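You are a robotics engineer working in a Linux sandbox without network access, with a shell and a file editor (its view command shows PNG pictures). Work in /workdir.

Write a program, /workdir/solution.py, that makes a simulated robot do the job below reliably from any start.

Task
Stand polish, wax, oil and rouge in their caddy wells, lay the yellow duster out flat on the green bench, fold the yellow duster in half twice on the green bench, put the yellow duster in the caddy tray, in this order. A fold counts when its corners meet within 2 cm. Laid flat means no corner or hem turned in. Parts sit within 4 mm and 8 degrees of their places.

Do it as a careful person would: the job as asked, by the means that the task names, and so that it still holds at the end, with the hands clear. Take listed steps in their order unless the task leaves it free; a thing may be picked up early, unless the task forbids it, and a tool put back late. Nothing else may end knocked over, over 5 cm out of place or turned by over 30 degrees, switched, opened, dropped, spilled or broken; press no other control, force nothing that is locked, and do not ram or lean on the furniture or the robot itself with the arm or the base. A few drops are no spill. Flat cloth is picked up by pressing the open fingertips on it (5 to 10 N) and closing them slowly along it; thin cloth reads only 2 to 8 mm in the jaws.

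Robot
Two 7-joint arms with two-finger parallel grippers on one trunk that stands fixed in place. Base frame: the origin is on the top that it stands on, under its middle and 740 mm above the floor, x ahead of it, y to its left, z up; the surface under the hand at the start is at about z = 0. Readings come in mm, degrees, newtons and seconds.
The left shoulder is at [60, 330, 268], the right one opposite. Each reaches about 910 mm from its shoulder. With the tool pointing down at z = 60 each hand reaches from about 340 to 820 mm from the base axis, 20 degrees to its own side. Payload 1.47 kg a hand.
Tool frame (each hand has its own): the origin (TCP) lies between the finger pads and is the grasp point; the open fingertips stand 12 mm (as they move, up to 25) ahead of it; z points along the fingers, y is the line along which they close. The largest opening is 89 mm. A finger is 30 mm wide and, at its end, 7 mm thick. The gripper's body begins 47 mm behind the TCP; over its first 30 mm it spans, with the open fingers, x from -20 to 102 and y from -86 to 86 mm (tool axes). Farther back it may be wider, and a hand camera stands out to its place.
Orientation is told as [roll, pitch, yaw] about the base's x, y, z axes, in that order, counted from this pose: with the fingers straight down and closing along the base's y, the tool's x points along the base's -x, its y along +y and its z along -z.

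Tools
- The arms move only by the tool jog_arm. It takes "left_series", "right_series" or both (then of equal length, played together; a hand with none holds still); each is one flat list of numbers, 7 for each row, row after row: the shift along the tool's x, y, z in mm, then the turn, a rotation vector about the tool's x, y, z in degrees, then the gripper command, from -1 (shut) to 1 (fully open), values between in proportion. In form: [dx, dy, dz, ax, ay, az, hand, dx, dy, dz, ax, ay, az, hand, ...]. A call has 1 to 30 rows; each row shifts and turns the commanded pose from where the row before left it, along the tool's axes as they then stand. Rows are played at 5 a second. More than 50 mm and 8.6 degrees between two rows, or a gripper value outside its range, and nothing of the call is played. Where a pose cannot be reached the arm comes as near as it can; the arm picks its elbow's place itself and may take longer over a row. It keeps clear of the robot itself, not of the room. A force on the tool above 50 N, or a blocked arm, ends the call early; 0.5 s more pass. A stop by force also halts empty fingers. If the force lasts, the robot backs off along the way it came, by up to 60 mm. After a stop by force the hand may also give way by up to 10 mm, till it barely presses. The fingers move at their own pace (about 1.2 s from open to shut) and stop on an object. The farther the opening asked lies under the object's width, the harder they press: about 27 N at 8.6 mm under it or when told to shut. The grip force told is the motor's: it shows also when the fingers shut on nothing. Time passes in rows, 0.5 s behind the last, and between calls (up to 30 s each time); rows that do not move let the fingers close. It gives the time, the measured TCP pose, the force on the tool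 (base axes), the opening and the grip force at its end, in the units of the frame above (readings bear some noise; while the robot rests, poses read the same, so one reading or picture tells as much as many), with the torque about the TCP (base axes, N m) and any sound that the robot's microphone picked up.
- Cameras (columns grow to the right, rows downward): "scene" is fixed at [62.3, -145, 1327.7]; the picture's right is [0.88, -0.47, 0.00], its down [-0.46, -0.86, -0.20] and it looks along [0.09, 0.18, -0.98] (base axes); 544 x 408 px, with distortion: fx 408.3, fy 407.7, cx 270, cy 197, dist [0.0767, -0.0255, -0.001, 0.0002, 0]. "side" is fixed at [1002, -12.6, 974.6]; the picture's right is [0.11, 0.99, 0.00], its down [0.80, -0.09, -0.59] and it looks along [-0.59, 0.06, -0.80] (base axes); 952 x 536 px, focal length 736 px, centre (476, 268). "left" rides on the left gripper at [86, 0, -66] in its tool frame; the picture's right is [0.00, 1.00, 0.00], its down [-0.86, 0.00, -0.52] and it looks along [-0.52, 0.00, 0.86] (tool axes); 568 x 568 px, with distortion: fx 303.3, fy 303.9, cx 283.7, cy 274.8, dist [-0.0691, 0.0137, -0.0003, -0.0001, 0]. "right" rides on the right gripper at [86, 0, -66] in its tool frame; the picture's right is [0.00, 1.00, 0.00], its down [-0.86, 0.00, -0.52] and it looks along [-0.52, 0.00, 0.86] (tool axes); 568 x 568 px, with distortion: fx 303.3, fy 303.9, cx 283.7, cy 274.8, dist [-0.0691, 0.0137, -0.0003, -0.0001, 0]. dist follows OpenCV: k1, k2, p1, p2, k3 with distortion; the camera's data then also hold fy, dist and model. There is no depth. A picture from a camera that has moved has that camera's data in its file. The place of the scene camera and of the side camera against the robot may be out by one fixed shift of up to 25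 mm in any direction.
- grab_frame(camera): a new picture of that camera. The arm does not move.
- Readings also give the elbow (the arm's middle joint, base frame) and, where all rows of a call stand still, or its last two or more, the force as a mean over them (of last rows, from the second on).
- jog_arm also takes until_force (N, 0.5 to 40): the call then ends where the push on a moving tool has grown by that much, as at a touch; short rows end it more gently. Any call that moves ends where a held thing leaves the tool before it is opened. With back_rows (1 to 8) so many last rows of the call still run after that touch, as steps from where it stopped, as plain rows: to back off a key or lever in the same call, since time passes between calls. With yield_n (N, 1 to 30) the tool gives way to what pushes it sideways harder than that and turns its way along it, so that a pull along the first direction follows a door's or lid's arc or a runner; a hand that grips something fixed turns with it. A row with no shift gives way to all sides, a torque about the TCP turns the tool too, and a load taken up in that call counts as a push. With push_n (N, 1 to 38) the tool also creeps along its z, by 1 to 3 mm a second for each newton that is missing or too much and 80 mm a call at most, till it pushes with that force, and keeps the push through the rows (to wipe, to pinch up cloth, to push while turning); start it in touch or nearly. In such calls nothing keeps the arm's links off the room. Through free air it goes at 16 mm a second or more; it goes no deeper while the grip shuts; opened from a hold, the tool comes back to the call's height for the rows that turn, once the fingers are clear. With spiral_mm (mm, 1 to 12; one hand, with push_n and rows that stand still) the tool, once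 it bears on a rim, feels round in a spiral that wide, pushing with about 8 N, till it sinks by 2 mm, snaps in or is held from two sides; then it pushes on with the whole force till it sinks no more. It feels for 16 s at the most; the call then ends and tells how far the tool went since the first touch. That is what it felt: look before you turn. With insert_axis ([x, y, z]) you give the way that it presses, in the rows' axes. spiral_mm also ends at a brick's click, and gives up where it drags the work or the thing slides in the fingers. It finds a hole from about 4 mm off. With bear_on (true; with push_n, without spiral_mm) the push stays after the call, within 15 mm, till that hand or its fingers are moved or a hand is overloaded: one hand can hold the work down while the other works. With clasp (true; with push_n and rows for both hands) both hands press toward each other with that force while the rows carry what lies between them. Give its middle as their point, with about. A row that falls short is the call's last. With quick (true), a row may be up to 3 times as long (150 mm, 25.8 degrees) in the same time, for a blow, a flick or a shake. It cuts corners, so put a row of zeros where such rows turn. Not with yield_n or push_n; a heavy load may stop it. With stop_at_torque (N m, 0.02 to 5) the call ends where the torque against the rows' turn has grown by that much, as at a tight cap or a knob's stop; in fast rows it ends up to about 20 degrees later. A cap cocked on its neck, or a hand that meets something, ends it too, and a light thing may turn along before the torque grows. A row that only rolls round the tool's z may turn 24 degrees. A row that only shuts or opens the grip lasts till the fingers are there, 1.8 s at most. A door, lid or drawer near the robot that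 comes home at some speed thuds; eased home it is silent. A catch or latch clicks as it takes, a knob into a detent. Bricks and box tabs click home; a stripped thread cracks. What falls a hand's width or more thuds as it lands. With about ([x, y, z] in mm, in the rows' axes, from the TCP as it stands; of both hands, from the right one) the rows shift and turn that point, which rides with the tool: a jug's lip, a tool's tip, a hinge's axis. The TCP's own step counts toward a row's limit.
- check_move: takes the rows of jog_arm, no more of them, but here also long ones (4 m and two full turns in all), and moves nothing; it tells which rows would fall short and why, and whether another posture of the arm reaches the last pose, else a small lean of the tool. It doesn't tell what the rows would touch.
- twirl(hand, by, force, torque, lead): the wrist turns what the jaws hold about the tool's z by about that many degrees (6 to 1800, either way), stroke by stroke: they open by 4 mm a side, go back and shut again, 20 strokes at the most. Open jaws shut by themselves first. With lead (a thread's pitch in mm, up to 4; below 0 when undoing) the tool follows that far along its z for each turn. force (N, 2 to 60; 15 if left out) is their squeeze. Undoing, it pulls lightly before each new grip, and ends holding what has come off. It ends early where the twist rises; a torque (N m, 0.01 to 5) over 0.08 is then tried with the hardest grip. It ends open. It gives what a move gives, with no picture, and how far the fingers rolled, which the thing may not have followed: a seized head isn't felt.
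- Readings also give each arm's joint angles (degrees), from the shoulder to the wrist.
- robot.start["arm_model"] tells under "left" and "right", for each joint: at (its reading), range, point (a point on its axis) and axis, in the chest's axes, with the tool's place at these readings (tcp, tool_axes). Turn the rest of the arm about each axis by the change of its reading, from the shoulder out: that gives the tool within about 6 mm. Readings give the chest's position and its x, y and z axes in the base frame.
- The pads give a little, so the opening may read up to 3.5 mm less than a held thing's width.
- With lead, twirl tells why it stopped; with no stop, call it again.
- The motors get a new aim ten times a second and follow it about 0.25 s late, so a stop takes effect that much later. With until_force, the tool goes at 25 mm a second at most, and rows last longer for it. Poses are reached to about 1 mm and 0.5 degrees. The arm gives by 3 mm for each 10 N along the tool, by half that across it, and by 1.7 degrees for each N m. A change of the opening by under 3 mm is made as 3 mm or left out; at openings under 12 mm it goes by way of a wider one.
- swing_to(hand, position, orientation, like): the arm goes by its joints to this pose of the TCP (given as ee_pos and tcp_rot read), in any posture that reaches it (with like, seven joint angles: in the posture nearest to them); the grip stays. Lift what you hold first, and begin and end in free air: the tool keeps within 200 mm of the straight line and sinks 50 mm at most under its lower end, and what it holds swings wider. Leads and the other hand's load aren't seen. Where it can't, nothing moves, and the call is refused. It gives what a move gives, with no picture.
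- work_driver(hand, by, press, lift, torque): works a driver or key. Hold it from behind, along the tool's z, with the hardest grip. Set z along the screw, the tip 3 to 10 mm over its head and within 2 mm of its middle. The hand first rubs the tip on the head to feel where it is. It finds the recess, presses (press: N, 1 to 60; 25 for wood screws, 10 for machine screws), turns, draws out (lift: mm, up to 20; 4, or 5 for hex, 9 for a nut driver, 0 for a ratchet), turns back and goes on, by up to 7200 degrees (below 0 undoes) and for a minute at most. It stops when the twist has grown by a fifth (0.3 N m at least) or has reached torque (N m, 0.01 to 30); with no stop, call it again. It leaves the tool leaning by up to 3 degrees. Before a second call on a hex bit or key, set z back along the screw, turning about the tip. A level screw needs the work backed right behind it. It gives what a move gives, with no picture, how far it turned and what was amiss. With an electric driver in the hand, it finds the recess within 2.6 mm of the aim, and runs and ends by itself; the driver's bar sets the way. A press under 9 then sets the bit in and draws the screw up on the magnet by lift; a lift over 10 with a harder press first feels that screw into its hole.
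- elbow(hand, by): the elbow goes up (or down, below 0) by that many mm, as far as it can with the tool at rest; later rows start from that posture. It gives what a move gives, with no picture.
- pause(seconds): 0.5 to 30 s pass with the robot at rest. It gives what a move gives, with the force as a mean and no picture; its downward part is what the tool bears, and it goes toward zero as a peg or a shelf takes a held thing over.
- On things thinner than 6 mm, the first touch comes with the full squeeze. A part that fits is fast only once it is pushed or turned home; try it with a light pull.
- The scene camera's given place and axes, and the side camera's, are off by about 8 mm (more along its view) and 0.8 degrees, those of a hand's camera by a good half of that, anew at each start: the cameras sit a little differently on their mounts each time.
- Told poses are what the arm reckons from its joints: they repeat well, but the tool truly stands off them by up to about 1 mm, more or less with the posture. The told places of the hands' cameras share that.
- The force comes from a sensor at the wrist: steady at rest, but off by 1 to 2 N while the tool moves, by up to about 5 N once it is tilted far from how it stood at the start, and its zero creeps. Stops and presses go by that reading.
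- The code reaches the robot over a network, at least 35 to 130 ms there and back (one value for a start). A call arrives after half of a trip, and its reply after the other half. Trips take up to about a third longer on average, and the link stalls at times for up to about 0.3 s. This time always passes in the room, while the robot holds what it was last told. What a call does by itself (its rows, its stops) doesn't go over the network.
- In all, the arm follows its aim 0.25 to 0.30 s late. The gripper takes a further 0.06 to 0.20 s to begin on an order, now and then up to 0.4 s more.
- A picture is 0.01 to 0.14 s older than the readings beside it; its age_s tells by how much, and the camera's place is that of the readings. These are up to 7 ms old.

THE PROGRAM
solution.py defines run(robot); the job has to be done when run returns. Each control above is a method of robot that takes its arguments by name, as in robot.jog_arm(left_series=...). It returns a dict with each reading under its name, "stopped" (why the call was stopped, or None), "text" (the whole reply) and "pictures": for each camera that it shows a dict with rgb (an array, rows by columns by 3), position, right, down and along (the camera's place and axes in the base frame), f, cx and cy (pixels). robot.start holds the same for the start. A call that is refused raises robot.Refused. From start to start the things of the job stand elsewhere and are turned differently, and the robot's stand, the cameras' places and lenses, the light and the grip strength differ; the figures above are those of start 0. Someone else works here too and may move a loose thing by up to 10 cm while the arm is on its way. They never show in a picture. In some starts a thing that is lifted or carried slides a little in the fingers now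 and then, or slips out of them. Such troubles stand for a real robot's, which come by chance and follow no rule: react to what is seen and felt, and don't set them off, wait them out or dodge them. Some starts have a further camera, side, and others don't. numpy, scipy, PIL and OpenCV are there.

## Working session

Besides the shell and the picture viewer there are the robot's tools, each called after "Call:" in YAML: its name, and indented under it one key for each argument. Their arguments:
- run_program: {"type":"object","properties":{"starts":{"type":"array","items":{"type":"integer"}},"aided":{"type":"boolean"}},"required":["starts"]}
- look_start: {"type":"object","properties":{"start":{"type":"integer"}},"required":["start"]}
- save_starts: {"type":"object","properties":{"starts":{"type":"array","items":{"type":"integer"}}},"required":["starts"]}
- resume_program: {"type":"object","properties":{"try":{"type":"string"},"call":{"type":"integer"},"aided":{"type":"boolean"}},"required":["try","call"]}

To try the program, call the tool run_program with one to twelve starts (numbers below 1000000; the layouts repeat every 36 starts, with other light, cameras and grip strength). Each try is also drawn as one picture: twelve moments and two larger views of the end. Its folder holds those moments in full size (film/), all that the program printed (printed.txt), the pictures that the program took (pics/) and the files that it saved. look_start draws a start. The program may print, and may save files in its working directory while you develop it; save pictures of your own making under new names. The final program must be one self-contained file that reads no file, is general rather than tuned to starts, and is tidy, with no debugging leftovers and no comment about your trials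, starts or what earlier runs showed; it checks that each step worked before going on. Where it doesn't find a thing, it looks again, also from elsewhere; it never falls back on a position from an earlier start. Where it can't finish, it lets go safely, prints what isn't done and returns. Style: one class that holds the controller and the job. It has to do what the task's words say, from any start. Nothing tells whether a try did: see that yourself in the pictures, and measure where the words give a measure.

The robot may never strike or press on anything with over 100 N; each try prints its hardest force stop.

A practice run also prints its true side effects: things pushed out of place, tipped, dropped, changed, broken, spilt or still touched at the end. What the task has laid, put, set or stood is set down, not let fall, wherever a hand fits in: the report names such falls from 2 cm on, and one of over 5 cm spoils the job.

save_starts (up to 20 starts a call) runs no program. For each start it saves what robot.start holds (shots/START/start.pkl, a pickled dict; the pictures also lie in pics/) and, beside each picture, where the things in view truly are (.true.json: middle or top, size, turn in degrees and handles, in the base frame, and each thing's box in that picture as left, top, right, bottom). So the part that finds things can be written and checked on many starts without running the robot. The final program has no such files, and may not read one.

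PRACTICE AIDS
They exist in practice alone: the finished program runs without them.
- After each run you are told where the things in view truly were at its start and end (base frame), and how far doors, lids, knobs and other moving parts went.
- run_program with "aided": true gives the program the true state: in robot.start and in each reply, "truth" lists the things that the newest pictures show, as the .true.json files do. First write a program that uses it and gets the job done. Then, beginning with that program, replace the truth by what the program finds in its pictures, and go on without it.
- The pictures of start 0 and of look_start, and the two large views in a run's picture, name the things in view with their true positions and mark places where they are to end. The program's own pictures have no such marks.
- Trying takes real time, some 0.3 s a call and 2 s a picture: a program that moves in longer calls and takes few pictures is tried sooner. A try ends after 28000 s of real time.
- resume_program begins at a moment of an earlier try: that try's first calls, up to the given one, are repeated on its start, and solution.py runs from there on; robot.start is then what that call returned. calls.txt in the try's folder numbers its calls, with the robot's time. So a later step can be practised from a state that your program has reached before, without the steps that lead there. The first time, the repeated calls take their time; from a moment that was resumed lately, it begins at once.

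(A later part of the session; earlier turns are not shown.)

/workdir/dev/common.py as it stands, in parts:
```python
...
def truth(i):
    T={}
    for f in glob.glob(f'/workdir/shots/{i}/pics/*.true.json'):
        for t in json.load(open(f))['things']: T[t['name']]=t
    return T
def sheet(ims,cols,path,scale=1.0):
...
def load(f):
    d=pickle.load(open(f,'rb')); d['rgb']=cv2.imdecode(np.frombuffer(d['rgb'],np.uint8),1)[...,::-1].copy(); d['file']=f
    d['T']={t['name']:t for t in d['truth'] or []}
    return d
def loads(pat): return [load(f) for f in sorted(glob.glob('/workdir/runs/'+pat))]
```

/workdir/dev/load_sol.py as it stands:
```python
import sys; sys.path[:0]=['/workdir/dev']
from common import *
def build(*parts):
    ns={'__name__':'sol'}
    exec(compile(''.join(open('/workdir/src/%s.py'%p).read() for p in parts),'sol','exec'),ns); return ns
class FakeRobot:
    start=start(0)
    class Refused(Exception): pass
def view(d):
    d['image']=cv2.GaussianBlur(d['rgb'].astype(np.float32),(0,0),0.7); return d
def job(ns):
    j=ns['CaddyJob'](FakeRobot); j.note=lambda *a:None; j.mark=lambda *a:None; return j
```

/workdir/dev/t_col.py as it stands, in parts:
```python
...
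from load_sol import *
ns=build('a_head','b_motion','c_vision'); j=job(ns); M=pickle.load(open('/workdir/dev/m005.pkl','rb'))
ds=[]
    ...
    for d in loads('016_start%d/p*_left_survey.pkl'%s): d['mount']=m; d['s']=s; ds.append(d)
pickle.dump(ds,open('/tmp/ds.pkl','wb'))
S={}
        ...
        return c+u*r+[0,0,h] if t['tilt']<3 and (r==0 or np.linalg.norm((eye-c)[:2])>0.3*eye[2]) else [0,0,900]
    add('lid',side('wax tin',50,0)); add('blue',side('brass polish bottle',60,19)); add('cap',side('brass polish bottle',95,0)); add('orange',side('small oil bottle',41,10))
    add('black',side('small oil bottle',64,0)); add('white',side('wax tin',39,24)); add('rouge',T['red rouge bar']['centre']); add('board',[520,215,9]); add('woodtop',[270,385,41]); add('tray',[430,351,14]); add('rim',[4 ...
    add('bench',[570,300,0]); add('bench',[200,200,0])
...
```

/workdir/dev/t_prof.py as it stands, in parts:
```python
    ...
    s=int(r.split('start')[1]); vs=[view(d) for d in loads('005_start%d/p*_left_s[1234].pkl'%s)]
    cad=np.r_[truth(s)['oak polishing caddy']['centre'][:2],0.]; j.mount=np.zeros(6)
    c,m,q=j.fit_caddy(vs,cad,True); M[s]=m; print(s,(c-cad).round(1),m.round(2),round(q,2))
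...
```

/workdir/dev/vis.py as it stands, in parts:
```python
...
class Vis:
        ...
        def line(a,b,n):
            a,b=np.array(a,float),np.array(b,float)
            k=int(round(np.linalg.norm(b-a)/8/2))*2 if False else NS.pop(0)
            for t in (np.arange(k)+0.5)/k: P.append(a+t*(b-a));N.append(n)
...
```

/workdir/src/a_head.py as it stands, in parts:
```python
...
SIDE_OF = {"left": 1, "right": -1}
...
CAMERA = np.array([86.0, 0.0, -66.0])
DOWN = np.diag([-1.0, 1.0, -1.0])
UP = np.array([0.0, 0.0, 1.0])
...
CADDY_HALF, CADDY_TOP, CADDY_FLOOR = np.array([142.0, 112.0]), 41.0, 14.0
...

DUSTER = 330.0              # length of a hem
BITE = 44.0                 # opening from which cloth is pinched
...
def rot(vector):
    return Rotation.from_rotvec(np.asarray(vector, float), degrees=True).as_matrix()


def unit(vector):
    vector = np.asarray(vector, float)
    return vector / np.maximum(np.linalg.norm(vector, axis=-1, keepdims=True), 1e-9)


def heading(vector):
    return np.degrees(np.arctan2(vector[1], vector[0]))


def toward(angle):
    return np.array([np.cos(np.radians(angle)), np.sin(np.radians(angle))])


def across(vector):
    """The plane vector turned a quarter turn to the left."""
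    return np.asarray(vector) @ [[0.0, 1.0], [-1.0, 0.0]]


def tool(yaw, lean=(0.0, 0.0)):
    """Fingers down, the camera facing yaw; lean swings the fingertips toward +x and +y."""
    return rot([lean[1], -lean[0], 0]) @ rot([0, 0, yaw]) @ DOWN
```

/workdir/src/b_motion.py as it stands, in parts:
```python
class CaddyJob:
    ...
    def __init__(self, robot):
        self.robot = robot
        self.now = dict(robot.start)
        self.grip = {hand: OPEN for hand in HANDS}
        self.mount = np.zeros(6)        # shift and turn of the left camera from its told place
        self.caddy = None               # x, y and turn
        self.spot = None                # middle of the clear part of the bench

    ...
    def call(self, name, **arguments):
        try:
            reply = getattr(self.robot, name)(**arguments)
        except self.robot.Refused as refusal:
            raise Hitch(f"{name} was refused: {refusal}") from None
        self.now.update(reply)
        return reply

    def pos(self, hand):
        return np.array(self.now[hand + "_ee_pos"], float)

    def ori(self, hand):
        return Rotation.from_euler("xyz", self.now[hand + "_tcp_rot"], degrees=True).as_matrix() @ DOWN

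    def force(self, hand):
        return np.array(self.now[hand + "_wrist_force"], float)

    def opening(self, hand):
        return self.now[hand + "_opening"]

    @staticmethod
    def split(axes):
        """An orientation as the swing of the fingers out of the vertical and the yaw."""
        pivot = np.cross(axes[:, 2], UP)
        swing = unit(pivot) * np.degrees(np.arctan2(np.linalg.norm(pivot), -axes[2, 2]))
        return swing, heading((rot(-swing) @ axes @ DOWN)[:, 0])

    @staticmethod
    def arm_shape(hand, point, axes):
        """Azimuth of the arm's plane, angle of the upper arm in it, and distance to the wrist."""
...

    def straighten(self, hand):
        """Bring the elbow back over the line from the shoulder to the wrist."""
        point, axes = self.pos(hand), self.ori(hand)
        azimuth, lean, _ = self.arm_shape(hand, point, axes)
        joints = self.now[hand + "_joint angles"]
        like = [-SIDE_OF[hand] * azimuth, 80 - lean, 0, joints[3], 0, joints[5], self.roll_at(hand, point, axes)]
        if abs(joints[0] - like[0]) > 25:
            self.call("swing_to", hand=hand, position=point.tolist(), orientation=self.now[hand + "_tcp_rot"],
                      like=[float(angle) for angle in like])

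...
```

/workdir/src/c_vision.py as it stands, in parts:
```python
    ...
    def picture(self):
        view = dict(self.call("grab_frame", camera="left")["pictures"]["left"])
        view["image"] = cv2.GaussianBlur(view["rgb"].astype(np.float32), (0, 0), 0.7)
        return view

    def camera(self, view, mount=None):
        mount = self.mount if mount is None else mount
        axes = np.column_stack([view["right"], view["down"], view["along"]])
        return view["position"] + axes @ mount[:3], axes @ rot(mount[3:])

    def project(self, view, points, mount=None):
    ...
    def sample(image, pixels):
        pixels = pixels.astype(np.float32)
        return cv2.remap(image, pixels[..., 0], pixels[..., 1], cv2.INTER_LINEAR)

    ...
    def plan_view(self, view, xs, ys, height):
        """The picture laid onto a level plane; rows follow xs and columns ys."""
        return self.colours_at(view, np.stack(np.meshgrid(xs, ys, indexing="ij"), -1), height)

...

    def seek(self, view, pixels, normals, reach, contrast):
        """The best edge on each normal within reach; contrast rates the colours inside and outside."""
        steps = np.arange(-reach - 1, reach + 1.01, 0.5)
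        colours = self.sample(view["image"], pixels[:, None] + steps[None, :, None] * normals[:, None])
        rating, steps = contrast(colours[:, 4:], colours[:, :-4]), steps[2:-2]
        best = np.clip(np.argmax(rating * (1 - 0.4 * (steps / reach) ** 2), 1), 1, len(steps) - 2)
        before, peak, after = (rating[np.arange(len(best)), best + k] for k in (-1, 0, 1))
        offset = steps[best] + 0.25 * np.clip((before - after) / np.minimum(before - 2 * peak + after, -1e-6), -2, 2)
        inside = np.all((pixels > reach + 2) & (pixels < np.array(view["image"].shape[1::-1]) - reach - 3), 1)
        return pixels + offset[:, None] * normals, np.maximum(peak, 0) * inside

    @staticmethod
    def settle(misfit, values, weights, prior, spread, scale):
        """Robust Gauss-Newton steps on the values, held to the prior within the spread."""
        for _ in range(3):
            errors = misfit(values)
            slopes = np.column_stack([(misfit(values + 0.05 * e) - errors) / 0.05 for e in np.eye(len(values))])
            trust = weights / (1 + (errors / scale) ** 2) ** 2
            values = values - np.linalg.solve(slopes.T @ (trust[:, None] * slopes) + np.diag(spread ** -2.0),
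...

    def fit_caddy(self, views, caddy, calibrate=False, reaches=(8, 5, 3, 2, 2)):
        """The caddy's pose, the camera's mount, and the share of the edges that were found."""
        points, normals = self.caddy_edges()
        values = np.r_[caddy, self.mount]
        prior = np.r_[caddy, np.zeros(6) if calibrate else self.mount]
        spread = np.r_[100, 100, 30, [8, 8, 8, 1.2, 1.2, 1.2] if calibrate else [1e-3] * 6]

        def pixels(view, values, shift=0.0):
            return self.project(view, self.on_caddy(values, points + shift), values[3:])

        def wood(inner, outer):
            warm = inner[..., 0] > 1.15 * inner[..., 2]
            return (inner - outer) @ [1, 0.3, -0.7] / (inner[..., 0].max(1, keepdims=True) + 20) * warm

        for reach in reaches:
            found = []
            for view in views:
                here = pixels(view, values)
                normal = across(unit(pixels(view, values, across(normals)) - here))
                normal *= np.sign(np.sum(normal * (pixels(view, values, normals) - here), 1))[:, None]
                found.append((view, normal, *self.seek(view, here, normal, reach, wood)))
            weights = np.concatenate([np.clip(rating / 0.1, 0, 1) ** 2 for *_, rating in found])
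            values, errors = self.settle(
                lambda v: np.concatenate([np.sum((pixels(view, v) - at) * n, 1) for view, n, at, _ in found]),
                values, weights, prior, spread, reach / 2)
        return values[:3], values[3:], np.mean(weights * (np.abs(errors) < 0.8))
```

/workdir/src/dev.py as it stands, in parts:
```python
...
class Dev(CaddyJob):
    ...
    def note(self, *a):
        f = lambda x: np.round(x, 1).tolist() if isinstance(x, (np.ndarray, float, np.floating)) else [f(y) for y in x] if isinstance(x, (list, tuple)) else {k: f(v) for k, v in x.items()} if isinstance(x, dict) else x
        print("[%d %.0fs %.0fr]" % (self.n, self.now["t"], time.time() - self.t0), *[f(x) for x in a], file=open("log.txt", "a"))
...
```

View /workdir/viz/a.png

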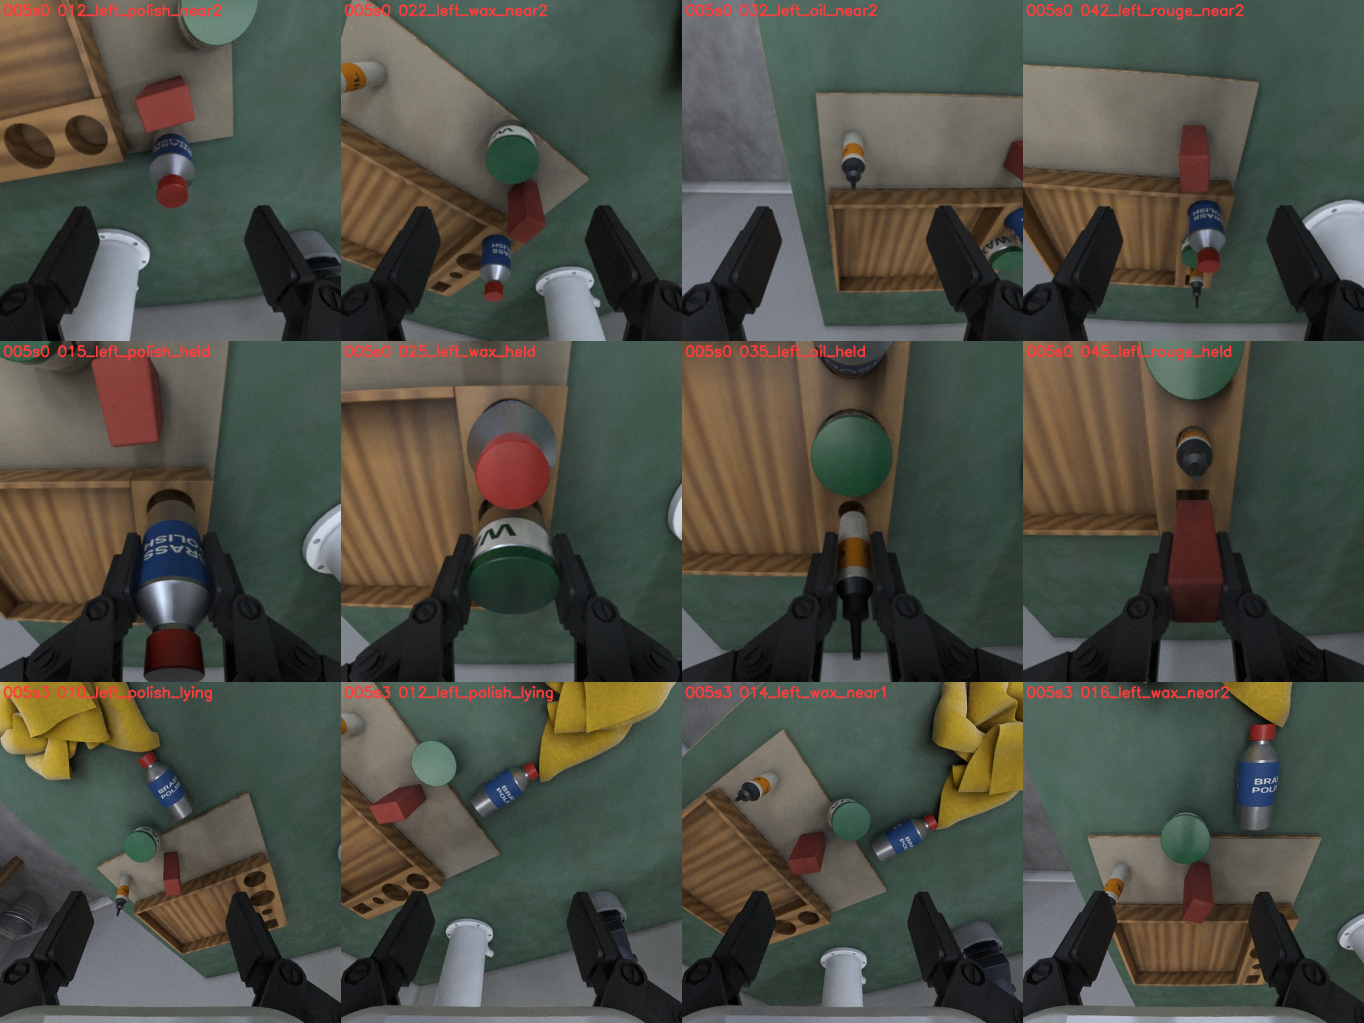

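```bash
cd /workdir; cp src/c_vision.py exp/c_vision_old.py; python3 - <<'E'
import re
s=open('src/a_head.py').read()
s=s.replace('''DUSTER = 330.0 ''','''# Each part by its width in the jaws, the height of the grip over its foot, and its profile from the
# foot up: (height, radius, paint of the stretch that ends there). The rouge's radius is half its width.
PLAIN, BLUE, RED, GREEN, ORANGE, BLACK, WHITE = range(7)
PARTS = {
    "polish": dict(width=38, grip=55, key=(BLUE, 46), profile=[
        (0, 19, PLAIN), (27, 19, PLAIN), (66, 19, BLUE), (80, 9, PLAIN), (84, 11, PLAIN), (95, 11, RED), (95, 0, RED)]),
    "wax": dict(width=48, grip=50, key=(GREEN, 49), profile=[
        (0, 23.5, PLAIN), (20, 23.5, PLAIN), (43, 23.5, WHITE), (44, 24.3, GREEN), (50, 24.3, GREEN), (50, 0, GREEN)]),
    "oil": dict(width=20, grip=55, key=(ORANGE, 41), profile=[
        (0, 10, PLAIN), (30, 10, WHITE), (52, 10, ORANGE), (58, 10, PLAIN), (66, 5.5, BLACK), (73, 5.5, BLACK),
        (74, 2.8, BLACK), (88, 1.6, BLACK), (88, 0, BLACK)]),
    "rouge": dict(width=24, grip=58, key=(RED, 35), profile=[(0, 12, RED), (70, 12, RED), (70, 0, RED)]),
}
BENCH_COLOUR = np.array([60.0, 88.0, 76.0])

DUSTER = 330.0 ''')
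s=s.replace('''def tool(yaw''','''def ramp(value, low, high):
    return np.clip((value - low) / (high - low), 0, 1)


def tool(yaw''')
open('src/a_head.py','w').write(s)

s=open('src/b_motion.py').read()
a=s.index('    def straighten(self, hand):'); b=s.index('    @staticmethod\n    def viewpoint')
s=s[:a]+'''    def straighten(self, hand):
        """Bring the elbow back over the line from the shoulder to the wrist."""
        azimuth = self.arm_shape(hand, self.pos(hand), self.ori(hand))[0]
        if abs(self.now[hand + "_joint angles"][0] + SIDE_OF[hand] * azimuth) > 30:
            self.call("elbow", hand=hand, by=150)

'''+s[b:]
s=s.replace('''        self.caddy = None ''','''        self.balance = None             # gains that give the bench its known colour
        self.caddy = None ''')
open('src/b_motion.py','w').write(s)

s=open('src/c_vision.py').read()
s=s.replace('''        view["image"] = cv2.GaussianBlur(view["rgb"].astype(np.float32), (0, 0), 0.7)
        return view
''','''        return self.develop(view)

    def develop(self, view):
        image = cv2.GaussianBlur(view["rgb"].astype(np.float32), (0, 0), 0.7)
        if self.balance is None:
            upper = image[:FINGER_ROW].reshape(-1, 3)
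            bench = upper[(upper[:, 1] > 1.12 * upper[:, 0]) & (upper[:, 1] > 0.97 * upper[:, 2])]
            self.balance = (BENCH_COLOUR / np.median(bench, 0)).astype(np.float32)
        return dict(view, raw=image, image=image * self.balance)
''')
a=s.index('    def seek(self'); b=s.index('    @staticmethod\n    def settle')
s=s[:a]+'''    def seek(self, view, pixels, normals, reach, contrast):
        """The edge on each normal, near where the whole figure fits best within reach.

        contrast rates the colours inside and outside of an edge.
        """
        steps = np.arange(-reach - 1, reach + 1.01, 0.5)
        colours = self.sample(view["image"], pixels[:, None] + steps[None, :, None] * normals[:, None])
        inside = np.all((pixels > 4) & (pixels < np.array(view["image"].shape[1::-1]) - 5), 1)
        rating, steps = np.maximum(contrast(colours[:, 4:], colours[:, :-4]), 0) * inside[:, None], steps[2:-2]
        shifts = np.mgrid[-reach:reach + 1, -reach:reach + 1].reshape(2, -1)
        along = normals @ shifts[:, np.hypot(*shifts) <= reach]
        common = along[:, np.argmax(np.take_along_axis(rating, np.rint(2 * (along + reach)).astype(int), 1).sum(0))]
        best = np.clip(np.argmax(rating * np.exp(-((steps - common[:, None]) / (2 + reach / 2)) ** 2), 1), 1, len(steps) - 2)
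        before, peak, after = (rating[np.arange(len(best)), best + k] for k in (-1, 0, 1))
        offset = steps[best] + 0.25 * np.clip((before - after) / np.minimum(before - 2 * peak + after, -1e-6), -2, 2)
        return pixels + offset[:, None] * normals, peak

'''+s[b:]
s=s.replace('reaches=(8, 5, 3, 2, 2)','reaches=(14, 8, 5, 3, 2, 2)')
s+='''    def find_caddy(self, view):
        """The rough pose of the patch of wood that is most like the caddy in size, or None."""
        xs, ys = np.arange(120, 640, 2), np.arange(-100, 700, 2)
        red, green, blue = np.moveaxis(self.plan_view(view, xs, ys, CADDY_TOP - 8), -1, 0)
        wood = ((red > green) & (red < 1.35 * green) & (blue > 0.56 * green) & (blue < 0.82 * green)).astype(np.uint8)
        wood = cv2.morphologyEx(wood, cv2.MORPH_CLOSE, np.ones((5, 5), np.uint8))
        wood = cv2.morphologyEx(wood, cv2.MORPH_OPEN, np.ones((7, 7), np.uint8))
        for contour in cv2.findContours(wood, cv2.RETR_EXTERNAL, cv2.CHAIN_APPROX_NONE)[0]:
            box = 2 * cv2.boxPoints(cv2.minAreaRect(contour))[:, ::-1] + [xs[0], ys[0]]
            sides = sorted((box[1] - box[0], box[2] - box[1]), key=np.linalg.norm, reverse=True)
            if np.abs(np.linalg.norm(sides, axis=1) - 2 * CADDY_HALF).max() < 45:
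                return np.array([*box.mean(0), (heading(sides[0]) + 90) % 180 - 90])
        return None

'''
s=s.replace('\n\n\n    def find_caddy','\n\n    def find_caddy')
open('src/c_vision.py','w').write(s)
s=open('src/a_head.py').read()
s=s.replace('DOWN = np.diag','FINGER_ROW = 340            # the hand camera sees its own fingers below this row\nDOWN = np.diag')
open('src/a_head.py','w').write(s)
E
cat > src/c2_parts.py <<'E'
    # ---------------------------------------------------------------- seeing the parts

    @staticmethod
    def paints(colours):
        """How well the colours match each paint, from 0 to 1, along a new first axis."""
        red, green, blue = np.moveaxis(colours, -1, 0)
        warm, cool = (red + 2) / (green + 2), (blue + 2) / (green + 2)
        grey = ramp(warm, 0.68, 0.78) * ramp(warm, 1.1, 1.0) * ramp(cool, 1.25, 1.12)
        return np.array([
            0 * red,
            ramp(cool, 1.05, 1.25) * ramp(warm, 0.9, 0.8),
            ramp(warm, 1.2, 1.5) * ramp(cool, 0.6, 0.72),
            ramp(2.2 * green - red - 1.2 * blue, 48, 62) * ramp(cool, 0.5, 0.6),
            ramp(warm, 1.17, 1.27) * ramp(cool, 0.66, 0.56),
            grey * ramp(cool, 0.85, 0.93) * ramp(green, 80, 55),
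            grey * ramp(cool, 0.7, 0.78) * ramp(green, 50, 70)])

    @staticmethod
    def mesh(name):
        """A part's surface as rings of points from the foot up, and the paint between the rings."""
        if name == "rouge":
            corners = np.array([[1.5, -1], [1.5, 1], [-1.5, 1], [-1.5, -1]])
            section = np.concatenate([np.linspace(a, b, 6, endpoint=False) for a, b in zip(corners, np.roll(corners, -1, 0))])
        else:
            section = toward(np.arange(0, 360, 12)).T
        rings, paints, last = [(0, 0)], [], (0, 0)
        for height, radius, paint in PARTS[name]["profile"]:
            count = 1 + int(abs(height - last[0]) // 6)
            rings += list(np.linspace(last, (height, radius), count + 1)[1:])
            paints += [paint] * count
            last = height, radius
        return np.array([np.column_stack([radius * section, np.full(len(section), height)]) for height, radius in rings]), np.array(paints)

    def borders(self, view, name, pose):
        """Where the part's paints end as the camera sees it: points on the part, pixels, inward normals, paints."""
        rings, paints = self.meshes[name]
        foot, axes = pose
        turned = np.roll(rings, -1, 1)
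        quad = np.array([rings[:-1], turned[:-1], turned[1:], rings[1:]])
        eye = (self.camera(view)[0] - foot) @ axes
        facing = np.sum(np.cross(quad[2] - quad[0], quad[3] - quad[1]) * (eye - quad[0]), -1) > 0
        shown = paints[:, None] * facing
        border = np.array([(shown > 0) & (shown != np.roll(shown, *step)) for step in ((1, 0), (-1, 1), (-1, 0), (1, 1))])
        border &= np.any(quad != np.roll(quad, -1, 0), -1)
        ends = np.array([quad[border], np.roll(quad, -1, 0)[border]])
        pixels = self.project(view, foot + ends @ axes.T)
        return ends.mean(0), pixels.mean(0), -across(unit(pixels[1] - pixels[0])), np.broadcast_to(shown, border.shape)[border]

    def paint_contrast(self, paints):
        def contrast(inner, outer):
            own = [np.take_along_axis(self.paints(colours), paints[None, :, None], 0)[0] for colours in (inner, outer)]
            step = np.linalg.norm(inner - outer, axis=-1) / (0.25 * np.linalg.norm(inner + outer, axis=-1) + 10)
            return np.minimum(step, 1.5) * ramp(own[0] - own[1], -0.3, 0.3) * ramp(own[0], 0, 0.5)
        return contrast

    def match(self, views, name, pose, margin=1.5):
        """The share of the part's borders that have the right paint inside and another outside."""
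        shares = []
        for view in views:
            _, pixels, normals, paints = self.borders(view, name, pose)
            keep = (paints != WHITE) & np.all((pixels > 3) & (pixels < np.array(view["image"].shape[1::-1]) - 4), 1)
            if keep.sum() > 8:
                both = pixels[keep, None] + np.array([[margin], [-margin]]) * normals[keep, None]
                own = np.take_along_axis(self.paints(self.sample(view["image"], both)), paints[None, keep, None], 0)[0]
                shares.append(np.mean(own[:, 0] - own[:, 1]))
        return np.sum(shares) / (len(shares) + 0.3 * (len(views) - len(shares)))

    def fit_part(self, views, name, pose, spread=(20, 20, 8, 12, 12, 20), reaches=(7, 5, 3, 2, 2), frame=np.eye(3)):
        """The pose refined on the views; spread bounds its shift and turn along the frame's axes."""
        middle = np.array([0, 0, PARTS[name]["key"][1]])

        def moved(values):
            axes = rot(frame @ values[3:]) @ pose[1]
            return pose[0] + frame @ values[:3] + (pose[1] - axes) @ middle, axes

        def misfit(values):
            foot, axes = moved(values)
            return np.concatenate([np.sum((self.project(view, foot + points @ axes.T) - at) * normals, 1)
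                                   for view, points, normals, at, _ in found])

        values = np.zeros(6)
        for reach in reaches:
            found = []
            for view in views:
                points, pixels, normals, paints = self.borders(view, name, moved(values))
                if len(points):
                    found.append((view, points, normals, *self.seek(view, pixels, normals, reach, self.paint_contrast(paints))))
            if found:
                weights = 0.3 * np.concatenate([ramp(rating, 0.05, 0.3) for *_, rating in found])
                values = self.settle(misfit, values, weights, np.zeros(6), np.array(spread, float), 0.7 + reach / 2)[0]
        return moved(values)

    def key_places(self, views, paint, height, size):
        """The few places at which a patch of this paint, seen in the views, would stand at this height."""
        xs, ys = np.arange(110, 610, 3), np.arange(-330, 620, 3)
        seen = sum(np.sqrt(cv2.GaussianBlur(self.paints(self.plan_view(view, xs, ys, height))[paint], (0, 0), size / 9))
                   for view in views)
        peaks = np.argwhere((seen == cv2.dilate(seen, np.ones((11, 11), np.uint8))) & (seen > 0.4))
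        return [np.array([xs[i], ys[k], height]) for i, k in sorted(peaks, key=lambda peak: -seen[tuple(peak)])[:4]]

    def find_part(self, views, name):
        """The part's pose as (middle of its foot, axes with z from the foot up), or None."""
        (paint, key), width = PARTS[name]["key"], PARTS[name]["width"]
        spins = range(0, 180, 15) if name == "rouge" else [0]
        standing = [rot([0, 0, spin]) for spin in spins]
        lying = [rot([0, 0, yaw]) @ rot([0, 90, 0]) @ rot([0, 0, spin])
                 for yaw in range(0, 360, 15) for spin in ([0, 90] if name == "rouge" else [0]) if yaw < 180 or name != "rouge"]
        fits = []
        for height, stances in ((key + 8, standing), (width / 2 + 6, lying)):
            for place in self.key_places(views, paint, height, width):
                seeds = [(place - key * axes[:, 2], axes) for axes in stances]
                for seed in sorted(seeds, key=lambda seed: -self.match(views, name, seed, 4))[:2]:
                    pose = self.fit_part(views, name, seed)
                    fits.append((self.match(views, name, pose), pose))
        self.note("found", name, [(round(fit, 2), pose[0], pose[1][:, 2]) for fit, pose in sorted(fits, key=lambda fit: -fit[0])[:2]])
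        fit, pose = max(fits, key=lambda fit: fit[0], default=(0, None))
        return pose if fit > 0.35 else None

E
sed -i 's/        self.caddy = None /        self.meshes = {name: self.mesh(name) for name in PARTS}\n        self.caddy = None /' src/b_motion.py
cat > dev/t_items.py <<'E'
import sys,time; sys.path[:0]=['/workdir/dev']
from load_sol import *
ns=build('a_head','b_motion','c_vision','c2_parts')
ds=pickle.load(open('/tmp/ds.pkl','rb'))
FULL=dict(polish='brass polish bottle',wax='wax tin',oil='small oil bottle',rouge='red rouge bar')
groups=[ds[k:k+3] for k in range(0,len(ds),3)]+[loads('005_start4/p*_left_s[123].pkl')]
def draw(j,v,name,pose,im):
    _,px,n,p=j.borders(v,name,pose)
    for a,b in zip(px,n): cv2.line(im,tuple(np.rint(a*2+0.5).astype(int)),tuple(np.rint(a*2+0.5+2*b).astype(int)),(255,255,0),1)
sel=[int(a) for a in sys.argv[1:]]; ims=[]
for g in groups:
    s=g[0].get('s',4)
    if sel and s not in sel: continue
    j=job(ns); last=[]; j.note=lambda *a:last.append(a); vs=[j.develop(d) for d in g]; T=truth(s); t0=time.time()
    c0=j.find_caddy(vs[0]); j.caddy,j.mount,q=j.fit_caddy(vs,c0,True)
    o='%2d c0 %s c %s q %.2f'%(s,(c0-[*T['oak polishing caddy']['centre'][:2],0]).round().tolist(),(j.caddy-[*T['oak polishing caddy']['centre'][:2],0]).round(1).tolist(),q)
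    I=[cv2.resize(v['rgb'],None,fx=2,fy=2) for v in vs]
    for n in FULL:
        p=j.find_part(vs,n); t=T[FULL[n]]; f=[x[0] for x in last[-1][2]]
        if p is None: o+=' | %s NONE %s'%(n,f); continue
        c=p[0]+p[1][:,2]*t['size'][2]/2
        o+=' | %s %s t%d/%d %s'%(n[0],str((c-t['centre']).round().astype(int).tolist()).replace(' ',''),np.degrees(np.arccos(p[1][2,2])),t['tilt'],'%.2f'%f[0])
        for v,im in zip(vs,I): draw(j,v,n,p,im)
    ims+=[i[:680] for i in I]
    print(o,'%.1fs'%(time.time()-t0))
if sel: sheet(ims,3,'/workdir/viz/a.png',0.55)
E
python3 dev/t_items.py
```

```text
 0 c0 [-4.0, -1.0, 0.0] c [1.1, -1.0, -0.8] q 0.92 | p [-1,1,0] t0/0 0.71 | wax NONE [np.float32(0.34), np.float32(0.33)] | oil NONE [np.float32(0.08), np.float32(0.08)] | r [-2,0,-1] t1/0 0.83 1.9s
 1 c0 [-8.0, 2.0, 0.0] c [-0.2, -0.2, -0.2] q 0.93 | polish NONE [np.float32(0.29), np.float32(0.25)] | w [2,3,2] t9/0 0.47 | o [0,0,0] t2/0 0.45 | r [-1,0,0] t1/0 0.91 1.9s
 3 c0 [9.0, -9.0, 0.0] c [0.8, -0.5, 0.1] q 0.94 | p [2,1,1] t91/90 0.80 | w [0,1,-2] t21/17 0.56 | oil NONE [np.float32(0.11), np.float32(0.11)] | r [2,0,0] t0/0 0.81 1.9s
 7 c0 [-6.0, -4.0, 0.0] c [0.4, 0.8, -0.3] q 0.93 | polish NONE [np.float32(0.33), np.float32(0.33)] | w [-8,-17,3] t50/0 0.63 | o [0,1,0] t2/0 0.41 | r [-7,13,23] t18/90 0.61 1.9s
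19 c0 [-3.0, 10.0, 0.0] c [-2.1, -0.2, 0.6] q 0.93 | p [1,1,2] t91/90 0.80 | w [-18,-13,-2] t50/0 0.59 | o [0,1,1] t1/0 0.46 | r [1,1,-1] t0/0 0.69 1.9s
29 c0 [-0.0, -3.0, 0.0] c [-0.4, 0.7, -0.0] q 0.94 | p [1,3,1] t91/90 0.72 | w [-1,2,0] t24/23 0.58 | oil NONE [np.float32(0.08), np.float32(0.07)] | r [0,1,0] t1/0 0.79 1.9s
34 c0 [-0.0, -5.0, -1.0] c [0.4, -1.5, 0.2] q 0.93 | p [2,-1,2] t90/90 0.80 | w [-13,-17,0] t51/0 0.57 | oil NONE [np.float32(0.11), np.float32(0.09)] | r [-2,13,18] t6/90 0.52 1.9s
 0 c0 [-3.0, -1.0, 0.0] c [0.2, -0.7, -0.4] q 0.93 | p [-1,0,-1] t0/0 0.72 | w [0,-1,-2] t3/0 0.63 | o [-1,-1,0] t0/0 0.36 | r [-1,0,-1] t1/0 0.74 1.9s
10 c0 [-1.0, -5.0, 0.0] c [0.9, -0.1, -0.4] q 0.93 | p [0,0,0] t0/0 0.66 | w [18,-7,1] t47/0 0.45 | oil NONE [np.float32(0.07), np.float32(0.06)] | r [0,-1,0] t1/0 0.58 2.0s
15 c0 [-1.0, 1.0, -1.0] c [0.3, -0.5, -0.4] q 0.94 | p [-1,0,0] t0/0 0.74 | w [0,0,-2] t2/0 0.46 | o [-1,-1,0] t0/0 0.40 | r [-1,0,0] t1/0 0.63 2.0s
17 c0 [3.0, 7.0, 0.0] c [2.3, 0.7, -0.1] q 0.95 | p [2,1,-2] t0/0 0.72 | w [2,2,-2] t2/0 0.55 | o [2,1,1] t0/0 0.49 | r [2,1,0] t1/0 0.81 2.0s
18 c0 [2.0, -0.0, 0.0] c [0.4, -0.8, -0.1] q 0.94 | p [0,-1,0] t0/0 0.74 | w [-14,-25,0] t66/0 0.47 | oil NONE [np.float32(0.12), np.float32(0.12)] | r [1,0,0] t0/0 0.79 1.9s
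 2 c0 [-4.0, 1.0, 0.0] c [0.4, 0.1, -0.7] q 0.95 | p [-2,2,0] t0/0 0.75 | w [-80,-324,-17] t117/0 0.37 | o [-2,-1,1] t0/0 0.47 | r [-2,2,-1] t2/0 0.81 1.8s
21 c0 [-3.0, -0.0, 0.0] c [-0.8, -1.5, -0.6] q 0.94 | p [-2,0,0] t0/0 0.77 | w [-2,-1,-2] t0/0 0.41 | o [-3,-2,1] t0/0 0.44 | r [-2,-2,-1] t1/0 0.67 1.9s
23 c0 [4.0, -1.0, 0.0] c [0.2, -0.6, 0.1] q 0.93 | polish NONE [np.float32(0.14), np.float32(0.12)] | w [2,0,-1] t3/0 0.52 | oil NONE [np.float32(0.09), np.float32(0.09)] | r [1,0,0] t0/0 0.69 1.8s
25 c0 [5.0, 1.0, 0.0] c [1.7, 0.4, -0.8] q 0.95 | p [0,1,0] t0/0 0.65 | w [0,0,-2] t4/0 0.57 | o [-1,-1,1] t0/0 0.48 | r [-1,0,0] t0/0 0.79 1.9s
27 c0 [-7.0, -4.0, 0.0] c [0.0, -0.8, 0.3] q 0.93 | p [1,-1,0] t0/0 0.70 | w [-13,-27,2] t72/0 0.40 | o [1,0,0] t0/0 0.38 | r [2,1,-1] t1/0 0.71 1.9s
31 c0 [1.0, 7.0, 0.0] c [-0.5, -0.1, 0.4] q 0.95 | p [1,-1,0] t0/0 0.72 | w [2,0,-2] t3/0 0.56 | oil NONE [np.float32(0.1), np.float32(0.08)] | r [1,1,0] t0/0 0.67 1.9s
32 c0 [-3.0, 5.0, 0.0] c [0.9, -0.1, -0.4] q 0.94 | p [0,1,-1] t0/0 0.73 | w [1,0,-2] t3/0 0.54 | oil NONE [np.float32(0.08), np.float32(0.07)] | r [0,1,-1] t0/0 0.90 1.9s
 4 c0 [-2.0, 1.0, 0.0] c [-1.7, 0.5, 0.4] q 0.94 | polish NONE [np.float32(0.18), np.float32(0.13)] | w [-16,-19,0] t59/0 0.47 | o [0,2,0] t0/0 0.42 | r [2,-1,-2] t83/90 0.67 2.0s
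```

```bash
cd /workdir; cat > dev/t_paint.py <<'E'
import sys,time; sys.path[:0]=['/workdir/dev']
from load_sol import *
ns=build('a_head','b_motion','c_vision','c2_parts')
ds=pickle.load(open('/tmp/ds.pkl','rb'))
C=np.array([[0,0,0],[0,80,255],[255,0,0],[0,255,0],[255,160,0],[200,0,255],[70,70,70]]); ims=[]
for k in map(int,sys.argv[1:]):
    j=job(ns); A=[];B=[]
    for d in ds[3*k:3*k+3]:
        v=j.develop(d); j.mount=d['mount']; c=j.project(v,np.array([390,165,40.])).astype(int); x0=np.clip(c[0]-125,0,318); y0=np.clip(c[1]-80,0,400)
        cut=lambda im:im[y0:y0+160,x0:x0+250]
        A.append(cut(v['rgb'])); B.append(cut(np.clip(np.einsum('kij,kc->ijc',j.paints(v['image']),C),0,255).astype(np.uint8)))
    ims+=A+B
sheet(ims,6,'/workdir/viz/a.png',1.2)
E
python3 dev/t_paint.py 0 1 2 8 11 12 14
```

```text
(no output)
```

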